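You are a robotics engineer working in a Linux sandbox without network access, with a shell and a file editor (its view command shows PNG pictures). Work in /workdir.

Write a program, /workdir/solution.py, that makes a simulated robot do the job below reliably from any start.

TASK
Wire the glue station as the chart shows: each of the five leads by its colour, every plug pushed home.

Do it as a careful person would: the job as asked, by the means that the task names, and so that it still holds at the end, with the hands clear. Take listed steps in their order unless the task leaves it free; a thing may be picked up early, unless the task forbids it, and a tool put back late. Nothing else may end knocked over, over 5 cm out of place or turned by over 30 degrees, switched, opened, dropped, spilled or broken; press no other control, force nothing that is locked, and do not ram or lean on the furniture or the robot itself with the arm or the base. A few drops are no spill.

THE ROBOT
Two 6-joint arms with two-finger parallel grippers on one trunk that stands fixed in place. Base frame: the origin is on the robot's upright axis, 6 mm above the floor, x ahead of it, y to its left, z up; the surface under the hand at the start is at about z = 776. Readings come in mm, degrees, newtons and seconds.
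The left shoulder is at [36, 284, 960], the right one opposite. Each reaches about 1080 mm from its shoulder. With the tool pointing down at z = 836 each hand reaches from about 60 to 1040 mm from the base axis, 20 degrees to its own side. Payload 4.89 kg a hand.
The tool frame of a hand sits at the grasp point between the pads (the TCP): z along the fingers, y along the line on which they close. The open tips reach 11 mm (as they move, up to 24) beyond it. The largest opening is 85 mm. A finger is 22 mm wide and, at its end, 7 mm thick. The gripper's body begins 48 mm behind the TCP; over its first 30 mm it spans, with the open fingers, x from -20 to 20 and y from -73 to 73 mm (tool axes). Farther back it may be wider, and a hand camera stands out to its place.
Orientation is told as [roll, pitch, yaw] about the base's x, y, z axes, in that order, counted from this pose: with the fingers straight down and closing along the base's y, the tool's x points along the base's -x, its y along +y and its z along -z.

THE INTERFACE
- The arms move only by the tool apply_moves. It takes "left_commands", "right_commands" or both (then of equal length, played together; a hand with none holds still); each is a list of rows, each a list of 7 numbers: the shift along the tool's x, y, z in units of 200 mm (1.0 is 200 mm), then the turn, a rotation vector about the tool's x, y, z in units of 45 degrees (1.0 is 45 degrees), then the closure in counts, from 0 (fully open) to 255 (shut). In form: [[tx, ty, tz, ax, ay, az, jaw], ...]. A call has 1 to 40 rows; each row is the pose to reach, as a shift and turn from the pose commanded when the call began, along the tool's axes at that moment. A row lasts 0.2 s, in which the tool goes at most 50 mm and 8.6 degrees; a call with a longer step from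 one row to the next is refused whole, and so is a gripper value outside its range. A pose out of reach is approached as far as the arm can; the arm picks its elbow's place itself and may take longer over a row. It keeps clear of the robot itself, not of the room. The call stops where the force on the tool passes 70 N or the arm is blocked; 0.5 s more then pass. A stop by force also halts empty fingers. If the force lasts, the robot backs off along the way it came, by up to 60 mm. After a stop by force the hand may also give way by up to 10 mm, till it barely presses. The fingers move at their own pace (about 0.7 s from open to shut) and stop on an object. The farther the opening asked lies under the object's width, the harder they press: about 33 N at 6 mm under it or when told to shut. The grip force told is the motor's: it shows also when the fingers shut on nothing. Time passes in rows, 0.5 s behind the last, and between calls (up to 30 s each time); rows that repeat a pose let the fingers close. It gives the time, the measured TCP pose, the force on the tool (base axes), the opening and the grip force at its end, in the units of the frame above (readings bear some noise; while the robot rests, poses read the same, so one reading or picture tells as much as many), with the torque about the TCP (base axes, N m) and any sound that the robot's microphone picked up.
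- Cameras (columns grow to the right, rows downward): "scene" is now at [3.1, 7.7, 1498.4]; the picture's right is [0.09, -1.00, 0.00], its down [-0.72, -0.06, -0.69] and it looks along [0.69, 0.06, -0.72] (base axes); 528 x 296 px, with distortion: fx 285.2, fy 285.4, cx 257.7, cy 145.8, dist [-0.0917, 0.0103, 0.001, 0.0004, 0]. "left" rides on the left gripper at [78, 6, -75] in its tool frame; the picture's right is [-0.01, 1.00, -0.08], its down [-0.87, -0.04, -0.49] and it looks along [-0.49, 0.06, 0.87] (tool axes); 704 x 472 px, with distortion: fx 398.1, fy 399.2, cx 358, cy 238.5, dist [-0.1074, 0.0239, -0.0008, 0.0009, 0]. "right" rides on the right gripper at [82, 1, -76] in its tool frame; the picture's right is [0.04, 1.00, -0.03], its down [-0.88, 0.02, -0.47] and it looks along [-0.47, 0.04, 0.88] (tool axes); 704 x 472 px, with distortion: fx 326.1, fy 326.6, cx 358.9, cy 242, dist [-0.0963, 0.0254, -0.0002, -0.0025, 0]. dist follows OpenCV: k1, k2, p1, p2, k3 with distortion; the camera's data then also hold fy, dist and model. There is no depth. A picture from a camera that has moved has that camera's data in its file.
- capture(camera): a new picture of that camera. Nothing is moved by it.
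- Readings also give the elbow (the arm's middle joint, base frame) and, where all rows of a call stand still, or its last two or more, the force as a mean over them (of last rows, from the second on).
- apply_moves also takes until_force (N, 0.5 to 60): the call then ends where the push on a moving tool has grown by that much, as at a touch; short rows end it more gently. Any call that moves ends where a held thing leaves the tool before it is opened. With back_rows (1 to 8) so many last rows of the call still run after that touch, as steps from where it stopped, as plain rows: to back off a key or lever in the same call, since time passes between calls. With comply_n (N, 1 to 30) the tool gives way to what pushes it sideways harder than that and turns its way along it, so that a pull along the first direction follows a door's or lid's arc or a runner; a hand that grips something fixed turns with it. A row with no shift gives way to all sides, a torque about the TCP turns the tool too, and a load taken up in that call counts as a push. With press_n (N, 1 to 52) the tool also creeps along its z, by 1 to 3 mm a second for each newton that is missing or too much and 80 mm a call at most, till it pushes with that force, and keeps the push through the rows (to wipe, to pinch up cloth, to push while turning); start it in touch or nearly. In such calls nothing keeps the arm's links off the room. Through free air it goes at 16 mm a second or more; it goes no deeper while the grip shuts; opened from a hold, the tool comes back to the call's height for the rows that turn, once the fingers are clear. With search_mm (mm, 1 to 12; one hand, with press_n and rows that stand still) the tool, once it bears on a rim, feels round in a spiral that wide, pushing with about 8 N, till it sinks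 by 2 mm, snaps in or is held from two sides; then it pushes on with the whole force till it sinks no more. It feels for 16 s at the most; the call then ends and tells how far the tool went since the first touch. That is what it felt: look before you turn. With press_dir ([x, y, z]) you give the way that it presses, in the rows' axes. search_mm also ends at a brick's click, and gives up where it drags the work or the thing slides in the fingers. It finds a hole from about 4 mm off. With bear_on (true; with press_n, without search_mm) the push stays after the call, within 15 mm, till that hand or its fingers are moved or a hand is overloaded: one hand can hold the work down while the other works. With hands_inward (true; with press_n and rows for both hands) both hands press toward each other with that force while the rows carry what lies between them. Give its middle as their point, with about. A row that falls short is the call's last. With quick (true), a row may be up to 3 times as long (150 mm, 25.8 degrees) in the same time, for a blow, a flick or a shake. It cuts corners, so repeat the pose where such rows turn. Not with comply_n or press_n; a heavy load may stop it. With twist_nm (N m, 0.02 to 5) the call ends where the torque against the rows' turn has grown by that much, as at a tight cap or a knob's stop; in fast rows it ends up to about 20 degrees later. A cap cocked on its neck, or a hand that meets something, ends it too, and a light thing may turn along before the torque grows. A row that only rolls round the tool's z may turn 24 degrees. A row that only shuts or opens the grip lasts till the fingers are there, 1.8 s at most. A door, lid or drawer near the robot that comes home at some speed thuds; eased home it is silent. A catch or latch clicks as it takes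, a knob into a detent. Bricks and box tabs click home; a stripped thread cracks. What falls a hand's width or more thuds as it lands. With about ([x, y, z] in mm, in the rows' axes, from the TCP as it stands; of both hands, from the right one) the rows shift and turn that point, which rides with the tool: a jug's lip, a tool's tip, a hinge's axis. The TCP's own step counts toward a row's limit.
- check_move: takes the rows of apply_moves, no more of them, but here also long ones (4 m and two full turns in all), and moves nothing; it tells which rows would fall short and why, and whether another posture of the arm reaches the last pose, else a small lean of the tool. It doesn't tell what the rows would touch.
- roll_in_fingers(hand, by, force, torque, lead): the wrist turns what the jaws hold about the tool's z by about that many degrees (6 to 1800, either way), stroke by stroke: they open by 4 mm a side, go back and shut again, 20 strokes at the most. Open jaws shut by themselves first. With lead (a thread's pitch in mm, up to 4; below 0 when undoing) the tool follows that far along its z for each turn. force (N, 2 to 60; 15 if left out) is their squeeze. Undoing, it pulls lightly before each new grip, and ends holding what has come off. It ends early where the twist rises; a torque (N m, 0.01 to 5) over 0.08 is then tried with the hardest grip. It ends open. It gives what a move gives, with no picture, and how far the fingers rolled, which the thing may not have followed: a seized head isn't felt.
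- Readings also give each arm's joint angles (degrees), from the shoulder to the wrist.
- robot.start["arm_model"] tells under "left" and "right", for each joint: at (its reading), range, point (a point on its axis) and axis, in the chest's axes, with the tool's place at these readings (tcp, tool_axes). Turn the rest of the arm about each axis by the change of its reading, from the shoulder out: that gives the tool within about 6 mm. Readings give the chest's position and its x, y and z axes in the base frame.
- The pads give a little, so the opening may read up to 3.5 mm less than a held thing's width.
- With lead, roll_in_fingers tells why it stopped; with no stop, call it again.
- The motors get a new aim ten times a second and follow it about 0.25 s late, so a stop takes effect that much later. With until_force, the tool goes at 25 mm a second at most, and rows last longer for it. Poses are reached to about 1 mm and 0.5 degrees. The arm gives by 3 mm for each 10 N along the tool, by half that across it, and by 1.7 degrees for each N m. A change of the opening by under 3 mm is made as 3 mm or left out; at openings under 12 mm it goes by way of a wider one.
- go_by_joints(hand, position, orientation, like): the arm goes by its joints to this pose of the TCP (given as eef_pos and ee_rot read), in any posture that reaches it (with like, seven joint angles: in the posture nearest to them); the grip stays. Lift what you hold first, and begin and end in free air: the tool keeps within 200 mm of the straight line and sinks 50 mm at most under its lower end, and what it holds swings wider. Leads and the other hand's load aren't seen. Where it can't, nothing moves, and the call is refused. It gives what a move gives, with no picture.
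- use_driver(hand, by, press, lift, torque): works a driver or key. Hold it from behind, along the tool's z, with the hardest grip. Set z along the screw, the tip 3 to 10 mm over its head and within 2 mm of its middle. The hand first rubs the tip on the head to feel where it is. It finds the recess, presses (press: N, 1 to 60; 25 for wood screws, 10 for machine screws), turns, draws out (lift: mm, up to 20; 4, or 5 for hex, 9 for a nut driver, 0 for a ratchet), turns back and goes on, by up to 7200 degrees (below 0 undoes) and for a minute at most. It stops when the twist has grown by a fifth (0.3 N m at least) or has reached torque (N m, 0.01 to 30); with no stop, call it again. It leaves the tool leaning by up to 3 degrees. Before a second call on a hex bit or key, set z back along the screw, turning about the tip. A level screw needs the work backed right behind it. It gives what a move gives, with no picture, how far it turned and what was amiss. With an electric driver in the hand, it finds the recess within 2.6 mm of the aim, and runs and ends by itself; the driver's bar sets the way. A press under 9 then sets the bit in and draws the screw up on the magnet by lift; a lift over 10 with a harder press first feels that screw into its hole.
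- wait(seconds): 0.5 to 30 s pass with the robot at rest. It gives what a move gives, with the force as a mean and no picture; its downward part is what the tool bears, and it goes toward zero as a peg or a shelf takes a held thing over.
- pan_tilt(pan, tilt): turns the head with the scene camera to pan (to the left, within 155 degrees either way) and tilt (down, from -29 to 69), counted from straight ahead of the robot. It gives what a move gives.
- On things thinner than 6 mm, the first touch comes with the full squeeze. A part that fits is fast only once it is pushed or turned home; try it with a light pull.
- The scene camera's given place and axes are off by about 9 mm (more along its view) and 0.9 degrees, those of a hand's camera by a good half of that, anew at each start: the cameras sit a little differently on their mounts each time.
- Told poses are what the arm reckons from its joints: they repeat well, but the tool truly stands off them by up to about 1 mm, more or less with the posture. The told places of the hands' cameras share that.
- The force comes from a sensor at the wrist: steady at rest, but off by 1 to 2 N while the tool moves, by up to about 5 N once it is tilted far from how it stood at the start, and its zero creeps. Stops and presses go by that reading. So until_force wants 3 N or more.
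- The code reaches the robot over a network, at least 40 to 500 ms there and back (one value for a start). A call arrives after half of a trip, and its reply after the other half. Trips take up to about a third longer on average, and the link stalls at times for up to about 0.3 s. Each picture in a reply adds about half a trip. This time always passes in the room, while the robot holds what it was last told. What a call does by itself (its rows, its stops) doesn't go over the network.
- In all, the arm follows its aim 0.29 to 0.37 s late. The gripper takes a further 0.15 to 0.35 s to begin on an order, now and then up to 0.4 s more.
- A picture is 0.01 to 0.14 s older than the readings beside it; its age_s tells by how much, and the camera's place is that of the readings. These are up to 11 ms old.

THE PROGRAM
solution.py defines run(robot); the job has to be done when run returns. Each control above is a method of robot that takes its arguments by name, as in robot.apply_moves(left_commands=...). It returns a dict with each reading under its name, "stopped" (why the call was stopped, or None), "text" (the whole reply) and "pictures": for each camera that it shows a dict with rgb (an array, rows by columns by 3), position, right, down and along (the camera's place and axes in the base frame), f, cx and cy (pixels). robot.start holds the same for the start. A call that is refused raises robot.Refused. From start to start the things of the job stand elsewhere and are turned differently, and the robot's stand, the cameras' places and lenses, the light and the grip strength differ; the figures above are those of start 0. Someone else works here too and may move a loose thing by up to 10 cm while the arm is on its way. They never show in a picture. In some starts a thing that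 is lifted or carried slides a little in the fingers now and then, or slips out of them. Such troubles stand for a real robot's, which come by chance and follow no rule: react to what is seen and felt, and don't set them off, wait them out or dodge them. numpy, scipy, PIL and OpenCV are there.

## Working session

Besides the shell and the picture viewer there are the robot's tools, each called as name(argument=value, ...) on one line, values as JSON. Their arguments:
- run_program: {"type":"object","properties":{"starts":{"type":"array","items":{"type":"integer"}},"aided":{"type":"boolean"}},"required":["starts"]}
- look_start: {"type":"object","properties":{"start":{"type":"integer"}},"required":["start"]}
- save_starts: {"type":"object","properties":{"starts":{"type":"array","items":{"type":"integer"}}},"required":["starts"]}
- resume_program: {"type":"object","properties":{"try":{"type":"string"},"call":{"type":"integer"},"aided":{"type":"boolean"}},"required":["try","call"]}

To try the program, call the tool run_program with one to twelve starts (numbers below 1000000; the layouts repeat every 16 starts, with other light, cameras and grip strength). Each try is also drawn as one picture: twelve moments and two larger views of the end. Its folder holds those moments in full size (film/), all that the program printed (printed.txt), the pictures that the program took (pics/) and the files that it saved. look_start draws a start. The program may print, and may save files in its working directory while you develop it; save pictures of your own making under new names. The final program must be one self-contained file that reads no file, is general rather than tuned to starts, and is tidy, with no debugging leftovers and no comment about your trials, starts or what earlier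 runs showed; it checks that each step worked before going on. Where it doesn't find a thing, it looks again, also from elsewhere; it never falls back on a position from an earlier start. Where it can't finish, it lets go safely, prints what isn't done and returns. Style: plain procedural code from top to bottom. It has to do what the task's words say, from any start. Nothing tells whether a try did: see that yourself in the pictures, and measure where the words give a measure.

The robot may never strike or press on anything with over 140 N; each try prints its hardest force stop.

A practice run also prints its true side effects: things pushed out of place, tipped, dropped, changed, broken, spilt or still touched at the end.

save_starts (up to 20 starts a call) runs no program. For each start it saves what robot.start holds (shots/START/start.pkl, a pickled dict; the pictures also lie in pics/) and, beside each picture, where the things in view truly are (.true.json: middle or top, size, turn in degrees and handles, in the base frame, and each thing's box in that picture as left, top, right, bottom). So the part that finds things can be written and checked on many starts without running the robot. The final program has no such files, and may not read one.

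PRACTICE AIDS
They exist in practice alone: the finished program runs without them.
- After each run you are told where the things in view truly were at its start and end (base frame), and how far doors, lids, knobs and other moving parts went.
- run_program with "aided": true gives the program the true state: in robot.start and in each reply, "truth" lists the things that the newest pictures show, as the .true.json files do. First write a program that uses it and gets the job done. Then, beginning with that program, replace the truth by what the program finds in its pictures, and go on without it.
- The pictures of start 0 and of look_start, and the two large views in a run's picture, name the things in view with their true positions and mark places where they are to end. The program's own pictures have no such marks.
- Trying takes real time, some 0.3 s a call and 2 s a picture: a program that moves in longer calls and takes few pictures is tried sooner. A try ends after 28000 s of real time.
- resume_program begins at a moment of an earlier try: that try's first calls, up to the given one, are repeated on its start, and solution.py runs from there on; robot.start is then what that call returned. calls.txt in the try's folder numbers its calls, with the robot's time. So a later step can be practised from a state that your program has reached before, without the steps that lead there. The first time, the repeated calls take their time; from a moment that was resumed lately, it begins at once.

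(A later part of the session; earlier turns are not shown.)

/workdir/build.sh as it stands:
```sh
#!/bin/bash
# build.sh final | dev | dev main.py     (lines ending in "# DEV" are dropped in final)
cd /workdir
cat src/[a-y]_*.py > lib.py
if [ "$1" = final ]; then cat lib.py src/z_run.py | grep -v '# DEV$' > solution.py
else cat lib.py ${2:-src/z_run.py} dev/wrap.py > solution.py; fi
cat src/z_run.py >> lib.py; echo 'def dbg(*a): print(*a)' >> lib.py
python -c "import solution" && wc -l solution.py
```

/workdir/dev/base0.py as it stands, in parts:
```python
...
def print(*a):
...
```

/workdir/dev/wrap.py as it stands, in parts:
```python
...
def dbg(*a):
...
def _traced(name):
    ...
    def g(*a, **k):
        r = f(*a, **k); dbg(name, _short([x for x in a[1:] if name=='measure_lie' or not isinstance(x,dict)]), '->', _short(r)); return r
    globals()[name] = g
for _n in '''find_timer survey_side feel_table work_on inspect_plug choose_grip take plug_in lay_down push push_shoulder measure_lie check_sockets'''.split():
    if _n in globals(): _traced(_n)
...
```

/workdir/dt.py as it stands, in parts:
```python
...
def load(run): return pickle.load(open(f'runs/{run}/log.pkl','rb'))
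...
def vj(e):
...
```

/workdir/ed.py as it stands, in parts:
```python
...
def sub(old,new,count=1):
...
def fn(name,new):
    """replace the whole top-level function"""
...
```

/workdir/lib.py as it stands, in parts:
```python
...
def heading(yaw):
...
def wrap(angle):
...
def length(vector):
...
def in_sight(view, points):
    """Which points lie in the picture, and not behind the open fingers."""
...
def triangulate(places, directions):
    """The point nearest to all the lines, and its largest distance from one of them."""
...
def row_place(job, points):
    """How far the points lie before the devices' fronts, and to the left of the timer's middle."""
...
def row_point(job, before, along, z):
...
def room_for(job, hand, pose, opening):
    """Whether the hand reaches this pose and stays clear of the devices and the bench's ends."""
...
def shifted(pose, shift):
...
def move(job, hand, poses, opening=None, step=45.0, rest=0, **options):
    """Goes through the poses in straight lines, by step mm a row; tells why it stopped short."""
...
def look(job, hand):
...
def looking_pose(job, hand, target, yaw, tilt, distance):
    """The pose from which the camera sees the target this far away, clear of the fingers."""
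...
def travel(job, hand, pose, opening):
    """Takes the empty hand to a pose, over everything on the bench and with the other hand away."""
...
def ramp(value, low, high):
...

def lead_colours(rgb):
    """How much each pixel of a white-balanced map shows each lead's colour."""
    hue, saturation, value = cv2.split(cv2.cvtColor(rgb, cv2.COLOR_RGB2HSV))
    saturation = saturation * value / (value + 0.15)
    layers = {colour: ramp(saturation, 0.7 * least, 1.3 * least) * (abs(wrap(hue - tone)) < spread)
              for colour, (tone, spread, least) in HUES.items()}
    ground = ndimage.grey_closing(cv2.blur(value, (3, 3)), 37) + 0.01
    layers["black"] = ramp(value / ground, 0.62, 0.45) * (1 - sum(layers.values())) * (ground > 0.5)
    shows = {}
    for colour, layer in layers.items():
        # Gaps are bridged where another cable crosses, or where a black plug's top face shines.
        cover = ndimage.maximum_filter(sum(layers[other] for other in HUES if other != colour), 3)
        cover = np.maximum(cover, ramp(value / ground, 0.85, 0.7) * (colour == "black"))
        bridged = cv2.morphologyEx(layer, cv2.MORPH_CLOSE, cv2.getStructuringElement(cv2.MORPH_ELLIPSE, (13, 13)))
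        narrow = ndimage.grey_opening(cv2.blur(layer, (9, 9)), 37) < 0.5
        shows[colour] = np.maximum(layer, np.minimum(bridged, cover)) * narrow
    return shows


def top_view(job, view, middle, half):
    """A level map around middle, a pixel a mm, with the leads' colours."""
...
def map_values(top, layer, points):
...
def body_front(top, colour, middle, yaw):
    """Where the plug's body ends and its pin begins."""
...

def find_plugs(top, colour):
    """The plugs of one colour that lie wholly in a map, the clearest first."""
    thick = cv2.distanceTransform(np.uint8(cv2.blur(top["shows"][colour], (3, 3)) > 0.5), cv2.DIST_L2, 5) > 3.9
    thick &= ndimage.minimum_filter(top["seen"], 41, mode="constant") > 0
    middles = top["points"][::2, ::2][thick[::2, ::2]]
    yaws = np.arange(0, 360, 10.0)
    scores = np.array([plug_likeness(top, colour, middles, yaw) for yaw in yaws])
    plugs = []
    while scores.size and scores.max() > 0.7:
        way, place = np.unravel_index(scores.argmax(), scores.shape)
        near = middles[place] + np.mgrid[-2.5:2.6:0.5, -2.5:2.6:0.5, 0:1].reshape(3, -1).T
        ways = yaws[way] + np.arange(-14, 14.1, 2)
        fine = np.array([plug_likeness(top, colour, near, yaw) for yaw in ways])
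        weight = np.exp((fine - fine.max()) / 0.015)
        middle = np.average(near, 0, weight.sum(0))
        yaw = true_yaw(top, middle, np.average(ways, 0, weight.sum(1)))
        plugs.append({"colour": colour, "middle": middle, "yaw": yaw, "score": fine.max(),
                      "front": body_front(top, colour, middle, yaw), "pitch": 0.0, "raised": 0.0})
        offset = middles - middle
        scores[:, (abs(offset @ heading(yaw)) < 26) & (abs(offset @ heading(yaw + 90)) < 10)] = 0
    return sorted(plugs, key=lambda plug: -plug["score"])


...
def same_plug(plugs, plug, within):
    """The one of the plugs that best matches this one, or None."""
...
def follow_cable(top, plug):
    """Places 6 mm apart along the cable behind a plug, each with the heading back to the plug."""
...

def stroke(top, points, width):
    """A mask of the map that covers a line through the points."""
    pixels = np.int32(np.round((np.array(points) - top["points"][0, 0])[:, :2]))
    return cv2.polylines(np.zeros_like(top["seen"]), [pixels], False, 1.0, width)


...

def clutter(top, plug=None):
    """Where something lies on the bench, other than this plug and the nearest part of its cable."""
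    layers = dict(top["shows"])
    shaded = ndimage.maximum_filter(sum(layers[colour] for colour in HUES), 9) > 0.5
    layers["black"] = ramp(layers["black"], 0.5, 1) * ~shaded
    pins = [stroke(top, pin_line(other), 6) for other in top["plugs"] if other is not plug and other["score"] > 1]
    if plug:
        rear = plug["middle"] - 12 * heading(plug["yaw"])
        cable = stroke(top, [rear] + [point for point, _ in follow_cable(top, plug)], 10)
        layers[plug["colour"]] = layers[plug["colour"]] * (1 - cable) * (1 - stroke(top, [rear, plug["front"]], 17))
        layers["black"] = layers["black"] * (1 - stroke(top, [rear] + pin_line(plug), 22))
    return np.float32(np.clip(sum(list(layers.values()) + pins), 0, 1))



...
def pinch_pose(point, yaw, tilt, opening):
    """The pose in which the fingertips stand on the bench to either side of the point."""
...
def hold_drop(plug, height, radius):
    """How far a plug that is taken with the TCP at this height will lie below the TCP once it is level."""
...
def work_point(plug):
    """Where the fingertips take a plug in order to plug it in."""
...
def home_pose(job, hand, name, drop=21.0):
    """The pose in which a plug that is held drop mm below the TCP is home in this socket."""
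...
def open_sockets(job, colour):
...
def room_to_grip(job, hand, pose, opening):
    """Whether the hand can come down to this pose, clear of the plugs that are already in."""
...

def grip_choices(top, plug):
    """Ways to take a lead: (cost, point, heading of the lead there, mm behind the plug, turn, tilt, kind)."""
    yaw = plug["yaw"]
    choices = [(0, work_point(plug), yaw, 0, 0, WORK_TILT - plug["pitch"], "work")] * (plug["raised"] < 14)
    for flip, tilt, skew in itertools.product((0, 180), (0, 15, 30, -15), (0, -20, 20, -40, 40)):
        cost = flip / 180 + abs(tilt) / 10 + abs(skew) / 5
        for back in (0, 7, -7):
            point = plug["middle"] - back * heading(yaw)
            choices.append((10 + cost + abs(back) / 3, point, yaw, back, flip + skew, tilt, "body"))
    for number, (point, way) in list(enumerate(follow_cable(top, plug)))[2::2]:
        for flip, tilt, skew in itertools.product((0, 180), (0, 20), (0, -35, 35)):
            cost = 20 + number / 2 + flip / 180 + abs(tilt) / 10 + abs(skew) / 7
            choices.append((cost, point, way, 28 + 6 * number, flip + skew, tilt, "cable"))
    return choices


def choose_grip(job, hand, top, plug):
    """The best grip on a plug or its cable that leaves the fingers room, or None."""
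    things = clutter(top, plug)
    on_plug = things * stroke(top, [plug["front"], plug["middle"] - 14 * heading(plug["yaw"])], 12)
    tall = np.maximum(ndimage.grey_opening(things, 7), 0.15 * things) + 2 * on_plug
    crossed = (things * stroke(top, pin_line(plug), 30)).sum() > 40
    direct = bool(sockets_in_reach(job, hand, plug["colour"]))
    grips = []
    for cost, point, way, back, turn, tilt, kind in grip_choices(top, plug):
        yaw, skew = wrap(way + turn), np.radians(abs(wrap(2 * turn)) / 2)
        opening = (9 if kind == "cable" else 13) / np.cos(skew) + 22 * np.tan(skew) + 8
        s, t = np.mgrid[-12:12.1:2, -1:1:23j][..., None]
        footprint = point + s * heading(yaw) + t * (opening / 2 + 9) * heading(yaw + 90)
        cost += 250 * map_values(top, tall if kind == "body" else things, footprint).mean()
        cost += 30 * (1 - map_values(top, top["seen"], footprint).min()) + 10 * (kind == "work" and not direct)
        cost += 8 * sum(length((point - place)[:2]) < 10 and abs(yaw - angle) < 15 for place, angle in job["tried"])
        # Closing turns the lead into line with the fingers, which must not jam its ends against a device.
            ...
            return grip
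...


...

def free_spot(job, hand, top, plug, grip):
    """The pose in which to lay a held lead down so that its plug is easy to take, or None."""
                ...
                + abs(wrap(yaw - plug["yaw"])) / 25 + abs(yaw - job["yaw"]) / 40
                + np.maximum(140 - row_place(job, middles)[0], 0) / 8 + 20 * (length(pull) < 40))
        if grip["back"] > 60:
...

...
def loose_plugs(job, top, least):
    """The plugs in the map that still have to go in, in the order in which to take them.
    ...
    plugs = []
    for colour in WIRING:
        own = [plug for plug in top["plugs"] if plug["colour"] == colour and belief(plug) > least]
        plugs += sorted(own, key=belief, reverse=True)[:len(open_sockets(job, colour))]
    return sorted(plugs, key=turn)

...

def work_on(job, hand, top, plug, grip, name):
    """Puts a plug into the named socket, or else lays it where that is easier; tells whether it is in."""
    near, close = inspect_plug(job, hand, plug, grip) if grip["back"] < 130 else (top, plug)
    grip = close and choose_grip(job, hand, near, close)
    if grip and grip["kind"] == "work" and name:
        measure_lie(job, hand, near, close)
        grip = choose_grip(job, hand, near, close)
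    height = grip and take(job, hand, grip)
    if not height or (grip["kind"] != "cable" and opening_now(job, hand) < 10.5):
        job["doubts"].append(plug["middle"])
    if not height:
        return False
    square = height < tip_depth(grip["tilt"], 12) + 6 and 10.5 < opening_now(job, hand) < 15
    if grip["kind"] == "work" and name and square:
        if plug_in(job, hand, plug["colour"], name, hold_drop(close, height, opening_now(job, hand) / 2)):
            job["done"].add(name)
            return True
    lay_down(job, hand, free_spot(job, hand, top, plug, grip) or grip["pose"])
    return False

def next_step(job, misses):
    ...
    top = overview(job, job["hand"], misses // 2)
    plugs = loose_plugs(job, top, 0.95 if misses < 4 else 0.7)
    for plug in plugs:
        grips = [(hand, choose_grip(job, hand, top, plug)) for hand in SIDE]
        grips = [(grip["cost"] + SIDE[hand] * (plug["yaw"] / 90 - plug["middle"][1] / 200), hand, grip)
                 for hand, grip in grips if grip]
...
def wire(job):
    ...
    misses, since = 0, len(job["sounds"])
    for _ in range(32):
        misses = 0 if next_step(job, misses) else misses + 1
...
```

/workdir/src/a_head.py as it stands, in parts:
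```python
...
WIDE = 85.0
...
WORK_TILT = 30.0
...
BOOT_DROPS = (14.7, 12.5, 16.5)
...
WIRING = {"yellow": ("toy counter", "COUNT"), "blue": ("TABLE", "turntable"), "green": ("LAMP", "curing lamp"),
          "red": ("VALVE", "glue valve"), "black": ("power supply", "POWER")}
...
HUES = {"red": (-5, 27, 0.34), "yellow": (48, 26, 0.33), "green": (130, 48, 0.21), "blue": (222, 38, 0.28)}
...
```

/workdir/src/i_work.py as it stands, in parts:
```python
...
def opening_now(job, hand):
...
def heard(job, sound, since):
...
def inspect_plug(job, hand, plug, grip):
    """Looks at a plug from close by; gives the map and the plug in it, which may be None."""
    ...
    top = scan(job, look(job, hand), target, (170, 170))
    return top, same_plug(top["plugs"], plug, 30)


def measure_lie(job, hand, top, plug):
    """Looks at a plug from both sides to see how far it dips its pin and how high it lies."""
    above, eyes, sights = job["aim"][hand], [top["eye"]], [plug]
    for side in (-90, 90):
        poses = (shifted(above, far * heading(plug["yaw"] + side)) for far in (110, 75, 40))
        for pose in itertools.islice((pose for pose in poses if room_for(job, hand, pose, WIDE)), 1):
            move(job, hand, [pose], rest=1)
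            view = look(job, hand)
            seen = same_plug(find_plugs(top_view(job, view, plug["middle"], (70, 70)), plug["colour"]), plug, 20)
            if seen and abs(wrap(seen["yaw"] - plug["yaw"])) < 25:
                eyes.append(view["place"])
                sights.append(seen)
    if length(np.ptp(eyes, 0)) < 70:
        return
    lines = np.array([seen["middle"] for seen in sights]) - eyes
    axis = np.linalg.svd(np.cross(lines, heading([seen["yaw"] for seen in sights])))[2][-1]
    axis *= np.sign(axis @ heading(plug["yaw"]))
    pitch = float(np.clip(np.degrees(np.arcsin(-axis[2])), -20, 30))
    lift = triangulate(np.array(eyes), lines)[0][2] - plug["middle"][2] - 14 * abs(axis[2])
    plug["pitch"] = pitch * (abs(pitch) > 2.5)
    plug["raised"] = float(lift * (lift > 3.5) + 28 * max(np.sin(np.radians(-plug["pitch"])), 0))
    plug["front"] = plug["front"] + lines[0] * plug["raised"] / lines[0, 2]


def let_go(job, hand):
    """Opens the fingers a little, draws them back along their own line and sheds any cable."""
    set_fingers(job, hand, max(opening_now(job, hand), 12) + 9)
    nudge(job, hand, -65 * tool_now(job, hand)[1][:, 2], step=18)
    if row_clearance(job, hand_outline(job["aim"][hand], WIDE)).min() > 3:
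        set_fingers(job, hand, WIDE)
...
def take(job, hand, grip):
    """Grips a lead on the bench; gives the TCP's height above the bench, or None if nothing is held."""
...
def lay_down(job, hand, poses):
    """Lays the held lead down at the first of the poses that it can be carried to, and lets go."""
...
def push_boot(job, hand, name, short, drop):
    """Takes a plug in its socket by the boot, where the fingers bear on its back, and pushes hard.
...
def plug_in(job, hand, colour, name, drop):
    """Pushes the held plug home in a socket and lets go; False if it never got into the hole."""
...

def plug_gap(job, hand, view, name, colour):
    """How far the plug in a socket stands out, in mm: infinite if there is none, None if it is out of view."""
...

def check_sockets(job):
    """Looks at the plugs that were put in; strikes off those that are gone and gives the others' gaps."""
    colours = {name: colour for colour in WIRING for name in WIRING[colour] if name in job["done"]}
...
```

```bash
cd /workdir && cat > e2.py <<'E'
from ed import *
fn('measure_lie','''def measure_lie(job, hand, top, plug):
    """Looks at a plug from both sides to see how far it dips its pin and how high it lies."""
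    above, eyes, sights = job["aim"][hand], [top["eye"]], [plug]
    for side in (-90, 90):
        poses = (shifted(above, far * heading(plug["yaw"] + side)) for far in (110, 75, 40))
        for pose in (pose for pose in poses if room_for(job, hand, pose, WIDE)):
            move(job, hand, [pose], rest=1)
            view = look(job, hand)
            seen = same_plug(find_plugs(top_view(job, view, plug["middle"], (70, 70)), plug["colour"]), plug, 20)
            if seen and abs(wrap(seen["yaw"] - plug["yaw"])) < 25:
                eyes.append(view["place"])
                sights.append(seen)
                break
    if length(np.ptp(eyes, 0)) < 70:
        return
    lines = np.array([seen["middle"] for seen in sights]) - eyes
    axis = np.linalg.svd(np.cross(lines, heading([seen["yaw"] for seen in sights])))[2][-1]
    pitch = np.degrees(np.arcsin(-axis[2])) * np.sign(axis @ heading(plug["yaw"]))
    # A slanting plug has its middle off the bench, by about a millimetre for four degrees.
    rise = triangulate(np.array(eyes), lines)[0][2] - plug["middle"][2]
    if pitch > 3.2:
        plug["pitch"] = min(pitch, 4 + 3.7 * max(rise, 0), 30)
    elif pitch < -3.2 and rise > 2.2:
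        plug["pitch"] = max(1.25 * pitch, -3.7 * rise, -20)
    slope = np.sin(np.radians(plug["pitch"]))
    lift = rise - 15 * abs(slope)
    plug["raised"] = float(lift * (lift > 3.5) + 28 * max(-slope, 0))
    plug["front"] = plug["front"] + lines[0] * plug["raised"] / lines[0, 2]
''')
fn('grip_choices','''def grip_choices(top, plug):
    """Ways to take a lead: (cost, point, heading of the lead there, mm behind the plug, turn, tilt, kind)."""
    yaw = plug["yaw"]
    choices = [(0, work_point(plug), yaw, 0, 0, WORK_TILT - plug["pitch"], "work")] * (plug["raised"] < 14)
    for flip, tilt, skew in itertools.product((0, 180), (0, 15, 30, -15), (0, -20, 20, -40, 40)):
        cost = flip / 180 + abs(tilt) / 6 + (skew / 10) ** 2
        for back in (0, 7, -7):
            point = plug["middle"] - back * heading(yaw)
            choices.append((14 + cost + abs(back) / 3, point, yaw, back, flip + skew, tilt, "body"))
    if plug["hanging"]:
        choices = []
    for number, (point, way) in list(enumerate(follow_cable(top, plug)))[2::2]:
        for flip, tilt, skew in itertools.product((0, 180), (0, 15), (0, -35, 35)):
            cost = 24 + number / 2 + flip / 180 + abs(tilt) / 3 + abs(skew) / 6
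            choices.append((cost, point, way, 28 + 6 * number, flip + skew, tilt, "cable"))
    return choices


def crowding(top, layer, point, yaw, width):
    """The cost of other things where the fingers take something this wide: most if they run across it."""
    def share(lowest, highest):
        s, t = np.mgrid[-12:12.1:2, lowest:highest:9j][..., None]
        return map_values(top, layer, point + s * heading(yaw) + t * heading(yaw + 90)).mean()

    left, right = (share(side * (width / 2 + 2), side * (width / 2 + 12)) for side in (1, -1))
    return 22 * (left + right) + 100 * min(left, right) + 80 * share(-width / 2 - 1, width / 2 + 1)
''')
sub('''    things = clutter(top, plug)
    on_plug''','''    things, own = clutter(top, plug, 3), top["shows"][plug["colour"]]
    on_plug''')
sub('''    grips = []
    for cost, point, way, back, turn, tilt, kind in grip_choices(top, plug):
        yaw, skew = wrap(way + turn), np.radians(abs(wrap(2 * turn)) / 2)
        opening = (9 if kind == "cable" else 13) / np.cos(skew) + 22 * np.tan(skew) + 8
        s, t = np.mgrid[-12:12.1:2, -1:1:23j][..., None]
        footprint = point + s * heading(yaw) + t * (opening / 2 + 9) * heading(yaw + 90)
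        cost += 250 * map_values(top, tall if kind == "body" else things, footprint).mean()
        cost += 30 * (1 - map_values(top, top["seen"], footprint).min()) + 10 * (kind == "work" and not direct)
''','''    layers = {"work": things, "body": tall, "cable": clutter(top)}
    # A cable counts towards its own crowding, and that much is let off.
    alone = np.percentile([crowding(top, own, *place, 13) for place in follow_cable(top, plug)] + [35], 20)
    hidden = 1 - ndimage.minimum_filter(top["seen"], 31, mode="constant")
    grips = []
    for cost, point, way, back, turn, tilt, kind in grip_choices(top, plug):
        yaw, skew = wrap(way + turn), np.radians(abs(wrap(2 * turn)) / 2)
        opening = 13 / np.cos(skew) + 22 * np.tan(skew) + 6
        if kind == "cable":
            cost += max(crowding(top, layers[kind], point, way, 13) - min(1.1 * alone, 38), 0)
        else:
            cost += crowding(top, layers[kind], point, yaw, opening - 6)
        cost += 30 * map_values(top, hidden, point[None])[0] + 14 * (kind == "work" and not direct)
''')
sub('''def clutter(top, plug=None):
    """Where something lies on the bench, other than this plug and the nearest part of its cable."""''','''def clutter(top, plug=None, places=60):
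    """Where something lies on the bench, other than this plug and so many places along its cable."""''')
sub('''for point, _ in follow_cable(top, plug)], 10)''','''for point, _ in follow_cable(top, plug)[:places]], 10)''')
sub('''        plugs.append({"colour": colour, "middle": middle, "yaw": yaw, "score": fine.max(),
                      "front": body_front(top, colour, middle, yaw), "pitch": 0.0, "raised": 0.0})
''','''        plugs.append(dict(new_plug(colour, middle, yaw), score=fine.max(), front=body_front(top, colour, middle, yaw)))
''')
sub('''def find_plugs(top, colour):''','''def new_plug(colour, middle, yaw):
    return {"colour": colour, "middle": middle, "front": middle, "yaw": yaw, "score": 0.0,
            "pitch": 0.0, "raised": 0.0, "hanging": False}


def find_plugs(top, colour):''')
sub('''def stroke(top, points, width):''','''def hanging_ends(job, top, colour):
    """Stand-ins for a plug, wherever the cable of this colour runs over the bench's edge."""
    rim = np.array([row_point(job, job["edge"] - 14, along, top["points"][0, 0, 2]) for along in range(-560, 561)])
    labels, count = ndimage.label(map_values(top, top["shows"][colour], rim) > 0.5)
    outward = wrap(job["yaw"] + 180)
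    ends = [dict(new_plug(colour, rim[labels == label + 1].mean(0) + 22 * heading(outward), outward), hanging=True)
            for label in range(count)]
    return [end for end in ends if len(follow_cable(top, end)) > 8]


def stroke(top, points, width):''')
sub('''                + np.maximum(140 - row_place(job, middles)[0], 0) / 8 + 20 * (length(pull) < 40))''',
'''                + np.maximum(abs(row_place(job, middles)[0] - 165) - 25, 0) / 7 + 20 * (length(pull) < 40))''')
sub('''def free_spot(job, hand, top, plug, grip):''','''def hauling_spot(job, hand, plug, grip):
    """The pose to which to haul a cable that hangs over the edge: in, and towards its sockets."""
    start = row_place(job, grip["point"])[1]
    goal = np.mean([row_place(job, job["sockets"][hand][name])[1] for name in WIRING[plug["colour"]]])
    poses = (pinch_pose(row_point(job, before, start + np.clip(goal - start, -most, most), job["table"][hand]),
                        grip["yaw"], grip["tilt"], 13) for before in (100, 140, 180) for most in (120, 60, 0))
    return next((pose for pose in poses if room_to_grip(job, hand, pose, 30)), None)


def free_spot(job, hand, top, plug, grip):''')
fn('lead_colours','''def lead_hues(rgb):
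    """How much each pixel of a white-balanced map has each lead's hue."""
    hue, saturation, value = cv2.split(cv2.cvtColor(rgb, cv2.COLOR_RGB2HSV))
    saturation = saturation * value / (value + 0.15)
    return {colour: ramp(saturation, 0.7 * least, 1.3 * least) * (abs(wrap(hue - tone)) < spread)
            for colour, (tone, spread, least) in HUES.items()}


def lead_colours(rgb):
    """How much each pixel of a white-balanced map shows each lead."""
    layers, value = lead_hues(rgb), rgb.max(2)
    ground = ndimage.grey_closing(cv2.blur(value, (3, 3)), 37) + 0.01
    layers["black"] = ramp(value / ground, 0.62, 0.45) * (1 - sum(layers.values())) * (ground > 0.5)
    shows = {}
    for colour, layer in layers.items():
        # Gaps are bridged where another cable crosses, or where a black plug's top face shines.
        cover = ndimage.maximum_filter(sum(layers[other] for other in HUES if other != colour), 3)
        cover = np.maximum(cover, ramp(value / ground, 0.85, 0.7) * (colour == "black"))
        bridged = cv2.morphologyEx(layer, cv2.MORPH_CLOSE, cv2.getStructuringElement(cv2.MORPH_ELLIPSE, (13, 13)))
        narrow = ndimage.grey_opening(cv2.blur(layer, (9, 9)), 37) < 0.5
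        shows[colour] = np.maximum(layer, np.minimum(bridged, cover)) * narrow
    return shows
''')
fn('plug_gap','''def looks_home(job, hand, name, colour):
    """Looks down at a socket; tells whether a plug of this colour covers its middle and stands out from it."""
    socket, ahead, aside = job["sockets"][hand][name], heading(job["yaw"]), heading(job["yaw"] + 90)
    poses = (looking_pose(job, hand, socket, job["yaw"], tilt, distance)
             for tilt in (5, 12, 20, 28, 36) for distance in (250, 300))
    pose = next((pose for pose in poses if room_for(job, hand, pose, WIDE)), None)
    if pose is None:
        return False
    travel(job, hand, pose, WIDE)
    top = top_view(job, look(job, hand), socket - 40 * ahead, (110, 90))
    layer = ramp(top["value"], 0.7, 0.5) if colour == "black" else lead_hues(top["rgb"])[colour]
    s, t = np.mgrid[-2:2.1:1, -3:3.1:1][..., None]
    shares = [map_values(top, layer, socket - (out + s) * ahead + t * aside).mean() for out in (0, 18, 23, 28)]
    dbg("HOME", name, np.array(shares))  # DEV
    return shares[0] > 0.4 and np.median(shares[1:]) > 0.4
''')
fn('check_sockets','''def check_socket(job, colour, name):
    """Looks at a plug that was put in. If it does not look home, pushes it again or finds it gone."""
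    hand = "left" if row_place(job, job["sockets"]["left"][name])[1] > 20 else "right"
    if looks_home(job, hand, name, colour) and job["snapped"][name]:
        return
    since = len(job["sounds"])
    travel(job, hand, shifted(home_pose(job, hand, name, 45), -40 * heading(job["yaw"])), 22)
    if not push_boot(job, hand, name, 0, BOOT_DROPS[0]):
        job["done"].remove(name)
    job["snapped"][name] |= heard(job, "snap", since)
    let_go(job, hand)
''')
fn('work_on','''def work_on(job, hand, top, plug, grip, name):
    """Puts a plug into the named socket, or else lays it where that is easier; tells whether it is in."""
    near, close = inspect_plug(job, hand, plug, grip) if grip["back"] < 130 else (top, plug)
    grip = close and choose_grip(job, hand, near, close)
    if grip and grip["kind"] == "work" and name:
        measure_lie(job, hand, near, close)
        grip = choose_grip(job, hand, near, close)
    height = grip and take(job, hand, grip)
    if not height or (grip["kind"] != "cable" and opening_now(job, hand) < 10.5):
        job["doubts"].append(plug["middle"])
    if not height:
        return False
    if grip["kind"] == "work" and name and 10.5 < opening_now(job, hand) < 15:
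        if plug_in(job, hand, plug["colour"], name, hold_drop(close, height, opening_now(job, hand) / 2)):
            return name in job["done"]
    spot = hauling_spot(job, hand, plug, grip) if plug["hanging"] else free_spot(job, hand, top, plug, grip)
    lay_down(job, hand, [spot, grip["pose"]])
    return False
''')
sub('''    return top, same_plug(top["plugs"], plug, 30)''','''    return top, same_plug(hanging_ends(job, top, plug["colour"]) if plug["hanging"] else top["plugs"], plug, 30)''')
sub('''    plugs = loose_plugs(job, top, 0.95 if misses < 4 else 0.7)
    for plug in plugs:''','''    plugs = loose_plugs(job, top, 0.95 if misses < 4 else 0.7)
    missing = [colour for colour in WIRING
               if sum(plug["colour"] == colour for plug in plugs) < len(open_sockets(job, colour))]
    for plug in plugs + [end for colour in missing for end in hanging_ends(job, top, colour)]:''')
sub('''            check_sockets(job)
''','''            for colour in WIRING:
                for name in job["done"].intersection(WIRING[colour]):
                    check_socket(job, colour, name)
''')
sub("for _ in range(32):","for _ in range(45):")
E
python e2.py && sed -i 's/lay_down push push_shoulder measure_lie check_sockets/lay_down find_hole push_boot wiggle reach_down measure_lie looks_home check_socket/' dev/wrap.py && bash build.sh dev && cat t_plan.py
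```

```text
1381 solution.py
from dt import *
import time
for s in (1,2,3,4,5,6,8,9,10,11,14,15):
    L=load(f'008_start{s}');e=L[31];v,job=vj(e);job['edge']=bench_edge(job,v)
    z=np.median([x['centre'][2] for x in L[16]['truth'] if x['name'].endswith('plug')])
    job.update(done=set(),tried=[],table={h:z-6.3 for h in SIDE})
    t=time.time();top=scan(job,v,row_point(job,160,0,z),(290,620));t1=time.time()-t
    o=[];t=time.time()
    for c in WIRING:
        for p in [p for p in top['plugs'] if p['colour']==c][:2]:
            g={h:choose_grip(job,h,top,p) for h in SIDE};H=[h for h in SIDE if g[h]]
            if not H: o.append(f'{c}:NONE');continue
            h=min(H,key=lambda h:g[h]['cost']);g=g[h]
            if g['cost']>3:
                t0=time.time();sp=free_spot(job,h,top,p,g)
                o.append(f"{c}/{h[0]}:{g['kind']}{g['back']} c{g['cost']:.0f} b{row_place(job,p['middle'])[0]:.0f} {'ok' if sp else 'NOSPOT'} {time.time()-t0:.0f}s")
    print(s,f'{t1:.1f} {time.time()-t:.0f}s',[len(sockets_in_reach(job,h,c)) for h,c in (('left','red'),('right','yellow'))],'; '.join(o))
```

```bash
cd /workdir && cat > t_home.py <<'E'
from dt import *
import collections
R=collections.defaultdict(list);H=[]
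for r in sorted(x[5:] for x in glob.glob('runs/013*')):
    L=load(r)
    for i,e in enumerate(L):
        if e['tag']=='overview' and i>30 and i%3==0:
            v,job=vj(e);top=top_view(job,v,row_point(job,160,0,job['table'][e['cam']]+6.3),(290,620))
            h=[c[:3]+str(int(row_place(job,x['middle'])[1])) for c in WIRING for x in hanging_ends(job,top,c)]
            if h: H.append(f"{r[9:]}:{i} {','.join(h)}")
        if e['tag'] not in('check_sockets','inspect_plug','measure_lie'): continue
        v,job=vj(e);hand=e['cam'];ahead,aside=heading(job['yaw']),heading(job['yaw']+90)
        for colour in WIRING:
          for name in WIRING[colour]:
            socket=job['sockets'][hand][name];d=socket-v['place']
            if length(d)>330 or abs(d@aside)>0.25*length(d) or d@ahead<0.3*length(d) or not in_sight(v,socket-np.outer([-5,15,30],ahead)).all(): continue
            top = top_view(job, v, socket - 40 * ahead, (110, 90))
            layer = ramp(top["value"], 0.7, 0.5) if colour == "black" else lead_hues(top["rgb"])[colour]
            s, t = np.mgrid[-2:2.1:1, -3:3.1:1][..., None]
            sh = [map_values(top, layer, socket - (out + s) * ahead + t * aside).mean() for out in (0, 18, 23, 28)]
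            R[name,job['snapped'].get(name)].append(f"{sh[0]*9.9:.0f}/{np.median(sh[1:])*9.9:.0f}")
for k in sorted(R,key=str): print(k,' '.join(R[k][:14]))
print(H)
E
python t_home.py; python t_plan.py
```

```text
('COUNT', False) 8/10 10/10 10/10 8/10
('COUNT', None) 0/0 0/0 0/0 0/0
('COUNT', True) 10/10 10/10 10/10 10/10
('LAMP', False) 1/10
('LAMP', None) 0/0 0/0 0/0 0/0 0/0 0/0 0/0 0/0 0/0
('LAMP', True) 10/10
('POWER', None) 10/0 10/5 10/5 10/2 10/2 10/1 10/3 10/0 10/4 8/0 1/0 10/0 10/0 10/0
('POWER', True) 10/10
('TABLE', None) 0/0 0/0 0/0 0/0 0/0 0/0
('TABLE', True) 10/10 10/10 10/10 10/10
('VALVE', None) 0/0 0/0 0/0 0/0 0/0 0/0 0/0 0/0 0/0 0/0
('VALVE', True) 10/10 10/10 10/10 10/10 10/10
('curing lamp', False) 3/10 3/10 5/10
('curing lamp', True) 10/10 10/10 10/10 10/10
('glue valve', False) 0/10 0/10 0/10 0/10
('glue valve', None) 0/3 0/0 0/0 0/4 0/1 0/10 0/0 0/9 0/0 0/3 0/0 0/10 0/4 0/2
('glue valve', True) 10/10 10/10 10/10 10/10 10/10
('power supply', None) 10/8 10/10 10/9
('power supply', True) 10/10 10/10
('toy counter', False) 3/10
('toy counter', None) 0/0 0/0 0/7 0/7
('toy counter', True) 10/10 10/10 10/10 10/10 10/10 10/10 10/10 10/10 10/10 10/10 10/10 10/10 10/10 10/10
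('turntable', None) 0/10 0/10
('turntable', True) 10/10 10/10 10/10 10/10 10/10 10/10 10/10 10/10 10/10
['15:39 blu-349,blu-311,gre-368,gre-253,bla277,bla334', '2:42 gre-323,bla263', '2:54 blu-167,blu-122,gre-355', '2:81 blu-83', '2:108 blu-35', '2:114 blu-37', '2:117 blu-35', '3:36 gre-296', '3:42 gre-297', '3:48 gre-303', '3:72 gre-274', '3:78 gre-312,gre-190', '5:90 red58', '5:96 red58', '5:99 red59', '5:102 red58', '5:105 red59', '5:108 red57', '5:114 red58']
1 0.9 2s [2, 2] yellow/l:body-7 c24 b70 ok 0s; yellow/l:body7 c29 b81 ok 0s; red/l:work0 c17 b105 ok 0s; red/l:work0 c12 b124 ok 0s; black/l:work0 c14 b190 ok 0s; black/l:work0 c13 b173 ok 0s
2 0.8 2s [1, 2] yellow:NONE; yellow/l:body-7 c20 b51 ok 0s; blue/l:body0 c14 b112 ok 0s; green/l:body0 c14 b300 ok 0s; red/l:cable88 c40 b20 ok 0s; black/l:work0 c4 b154 ok 0s
3 1.0 2s [0, 2] yellow/r:body0 c14 b91 ok 0s; blue/l:body0 c20 b60 ok 0s; red/l:body0 c20 b64 ok 0s
4 1.0 3s [2, 0] yellow/l:body0 c17 b61 ok 0s; yellow/l:body0 c24 b25 ok 0s
5 0.9 2s [2, 2] yellow/l:body0 c14 b73 ok 0s; red/l:cable124 c32 b21 ok 0s
6 1.1 3s [2, 2] yellow/l:cable160 c35 b39 ok 0s; yellow/l:cable112 c32 b42 ok 0s; blue/r:body0 c14 b152 ok 0s; green/r:work0 c10 b243 ok 0s
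8 1.0 2s [1, 2] yellow/l:body0 c17 b60 ok 0s; yellow/l:body0 c14 b99 ok 0s; red/l:body0 c20 b34 ok 0s
9 0.9 2s [2, 1] yellow/l:body0 c24 b51 ok 0s; yellow/l:body0 c14 b116 ok 0s; red/l:body0 c14 b109 ok 0s; red/l:body0 c18 b45 ok 0s
10 0.9 2s [0, 2] yellow/r:body0 c20 b141 ok 0s; yellow/l:body0 c20 b34 ok 0s; red/l:cable76 c63 b37 ok 0s
11 0.9 2s [2, 1] yellow:NONE
14 1.0 2s [1, 2] green/l:body0 c19 b226 ok 0s
15 1.0 2s [1, 2] yellow/l:body0 c35 b32 ok 0s; yellow/l:body0 c14 b77 ok 0s; green/l:body0 c18 b272 ok 0s; red:NONE
```

```bash
cd /workdir && python - <<'E'
from ed import *
sub("for out in (0, 18, 23, 28)]","for out in (0, 23, 27, 31)]")
sub("return shares[0] > 0.4 and np.median(shares[1:]) > 0.4","return shares[0] > 0.7 and np.median(shares[1:]) > 0.6")
E
bash build.sh dev; python dt.py 3 0.8 008_start2 31 008_start11 31 008_start15 31
```

```text
1381 solution.py
```

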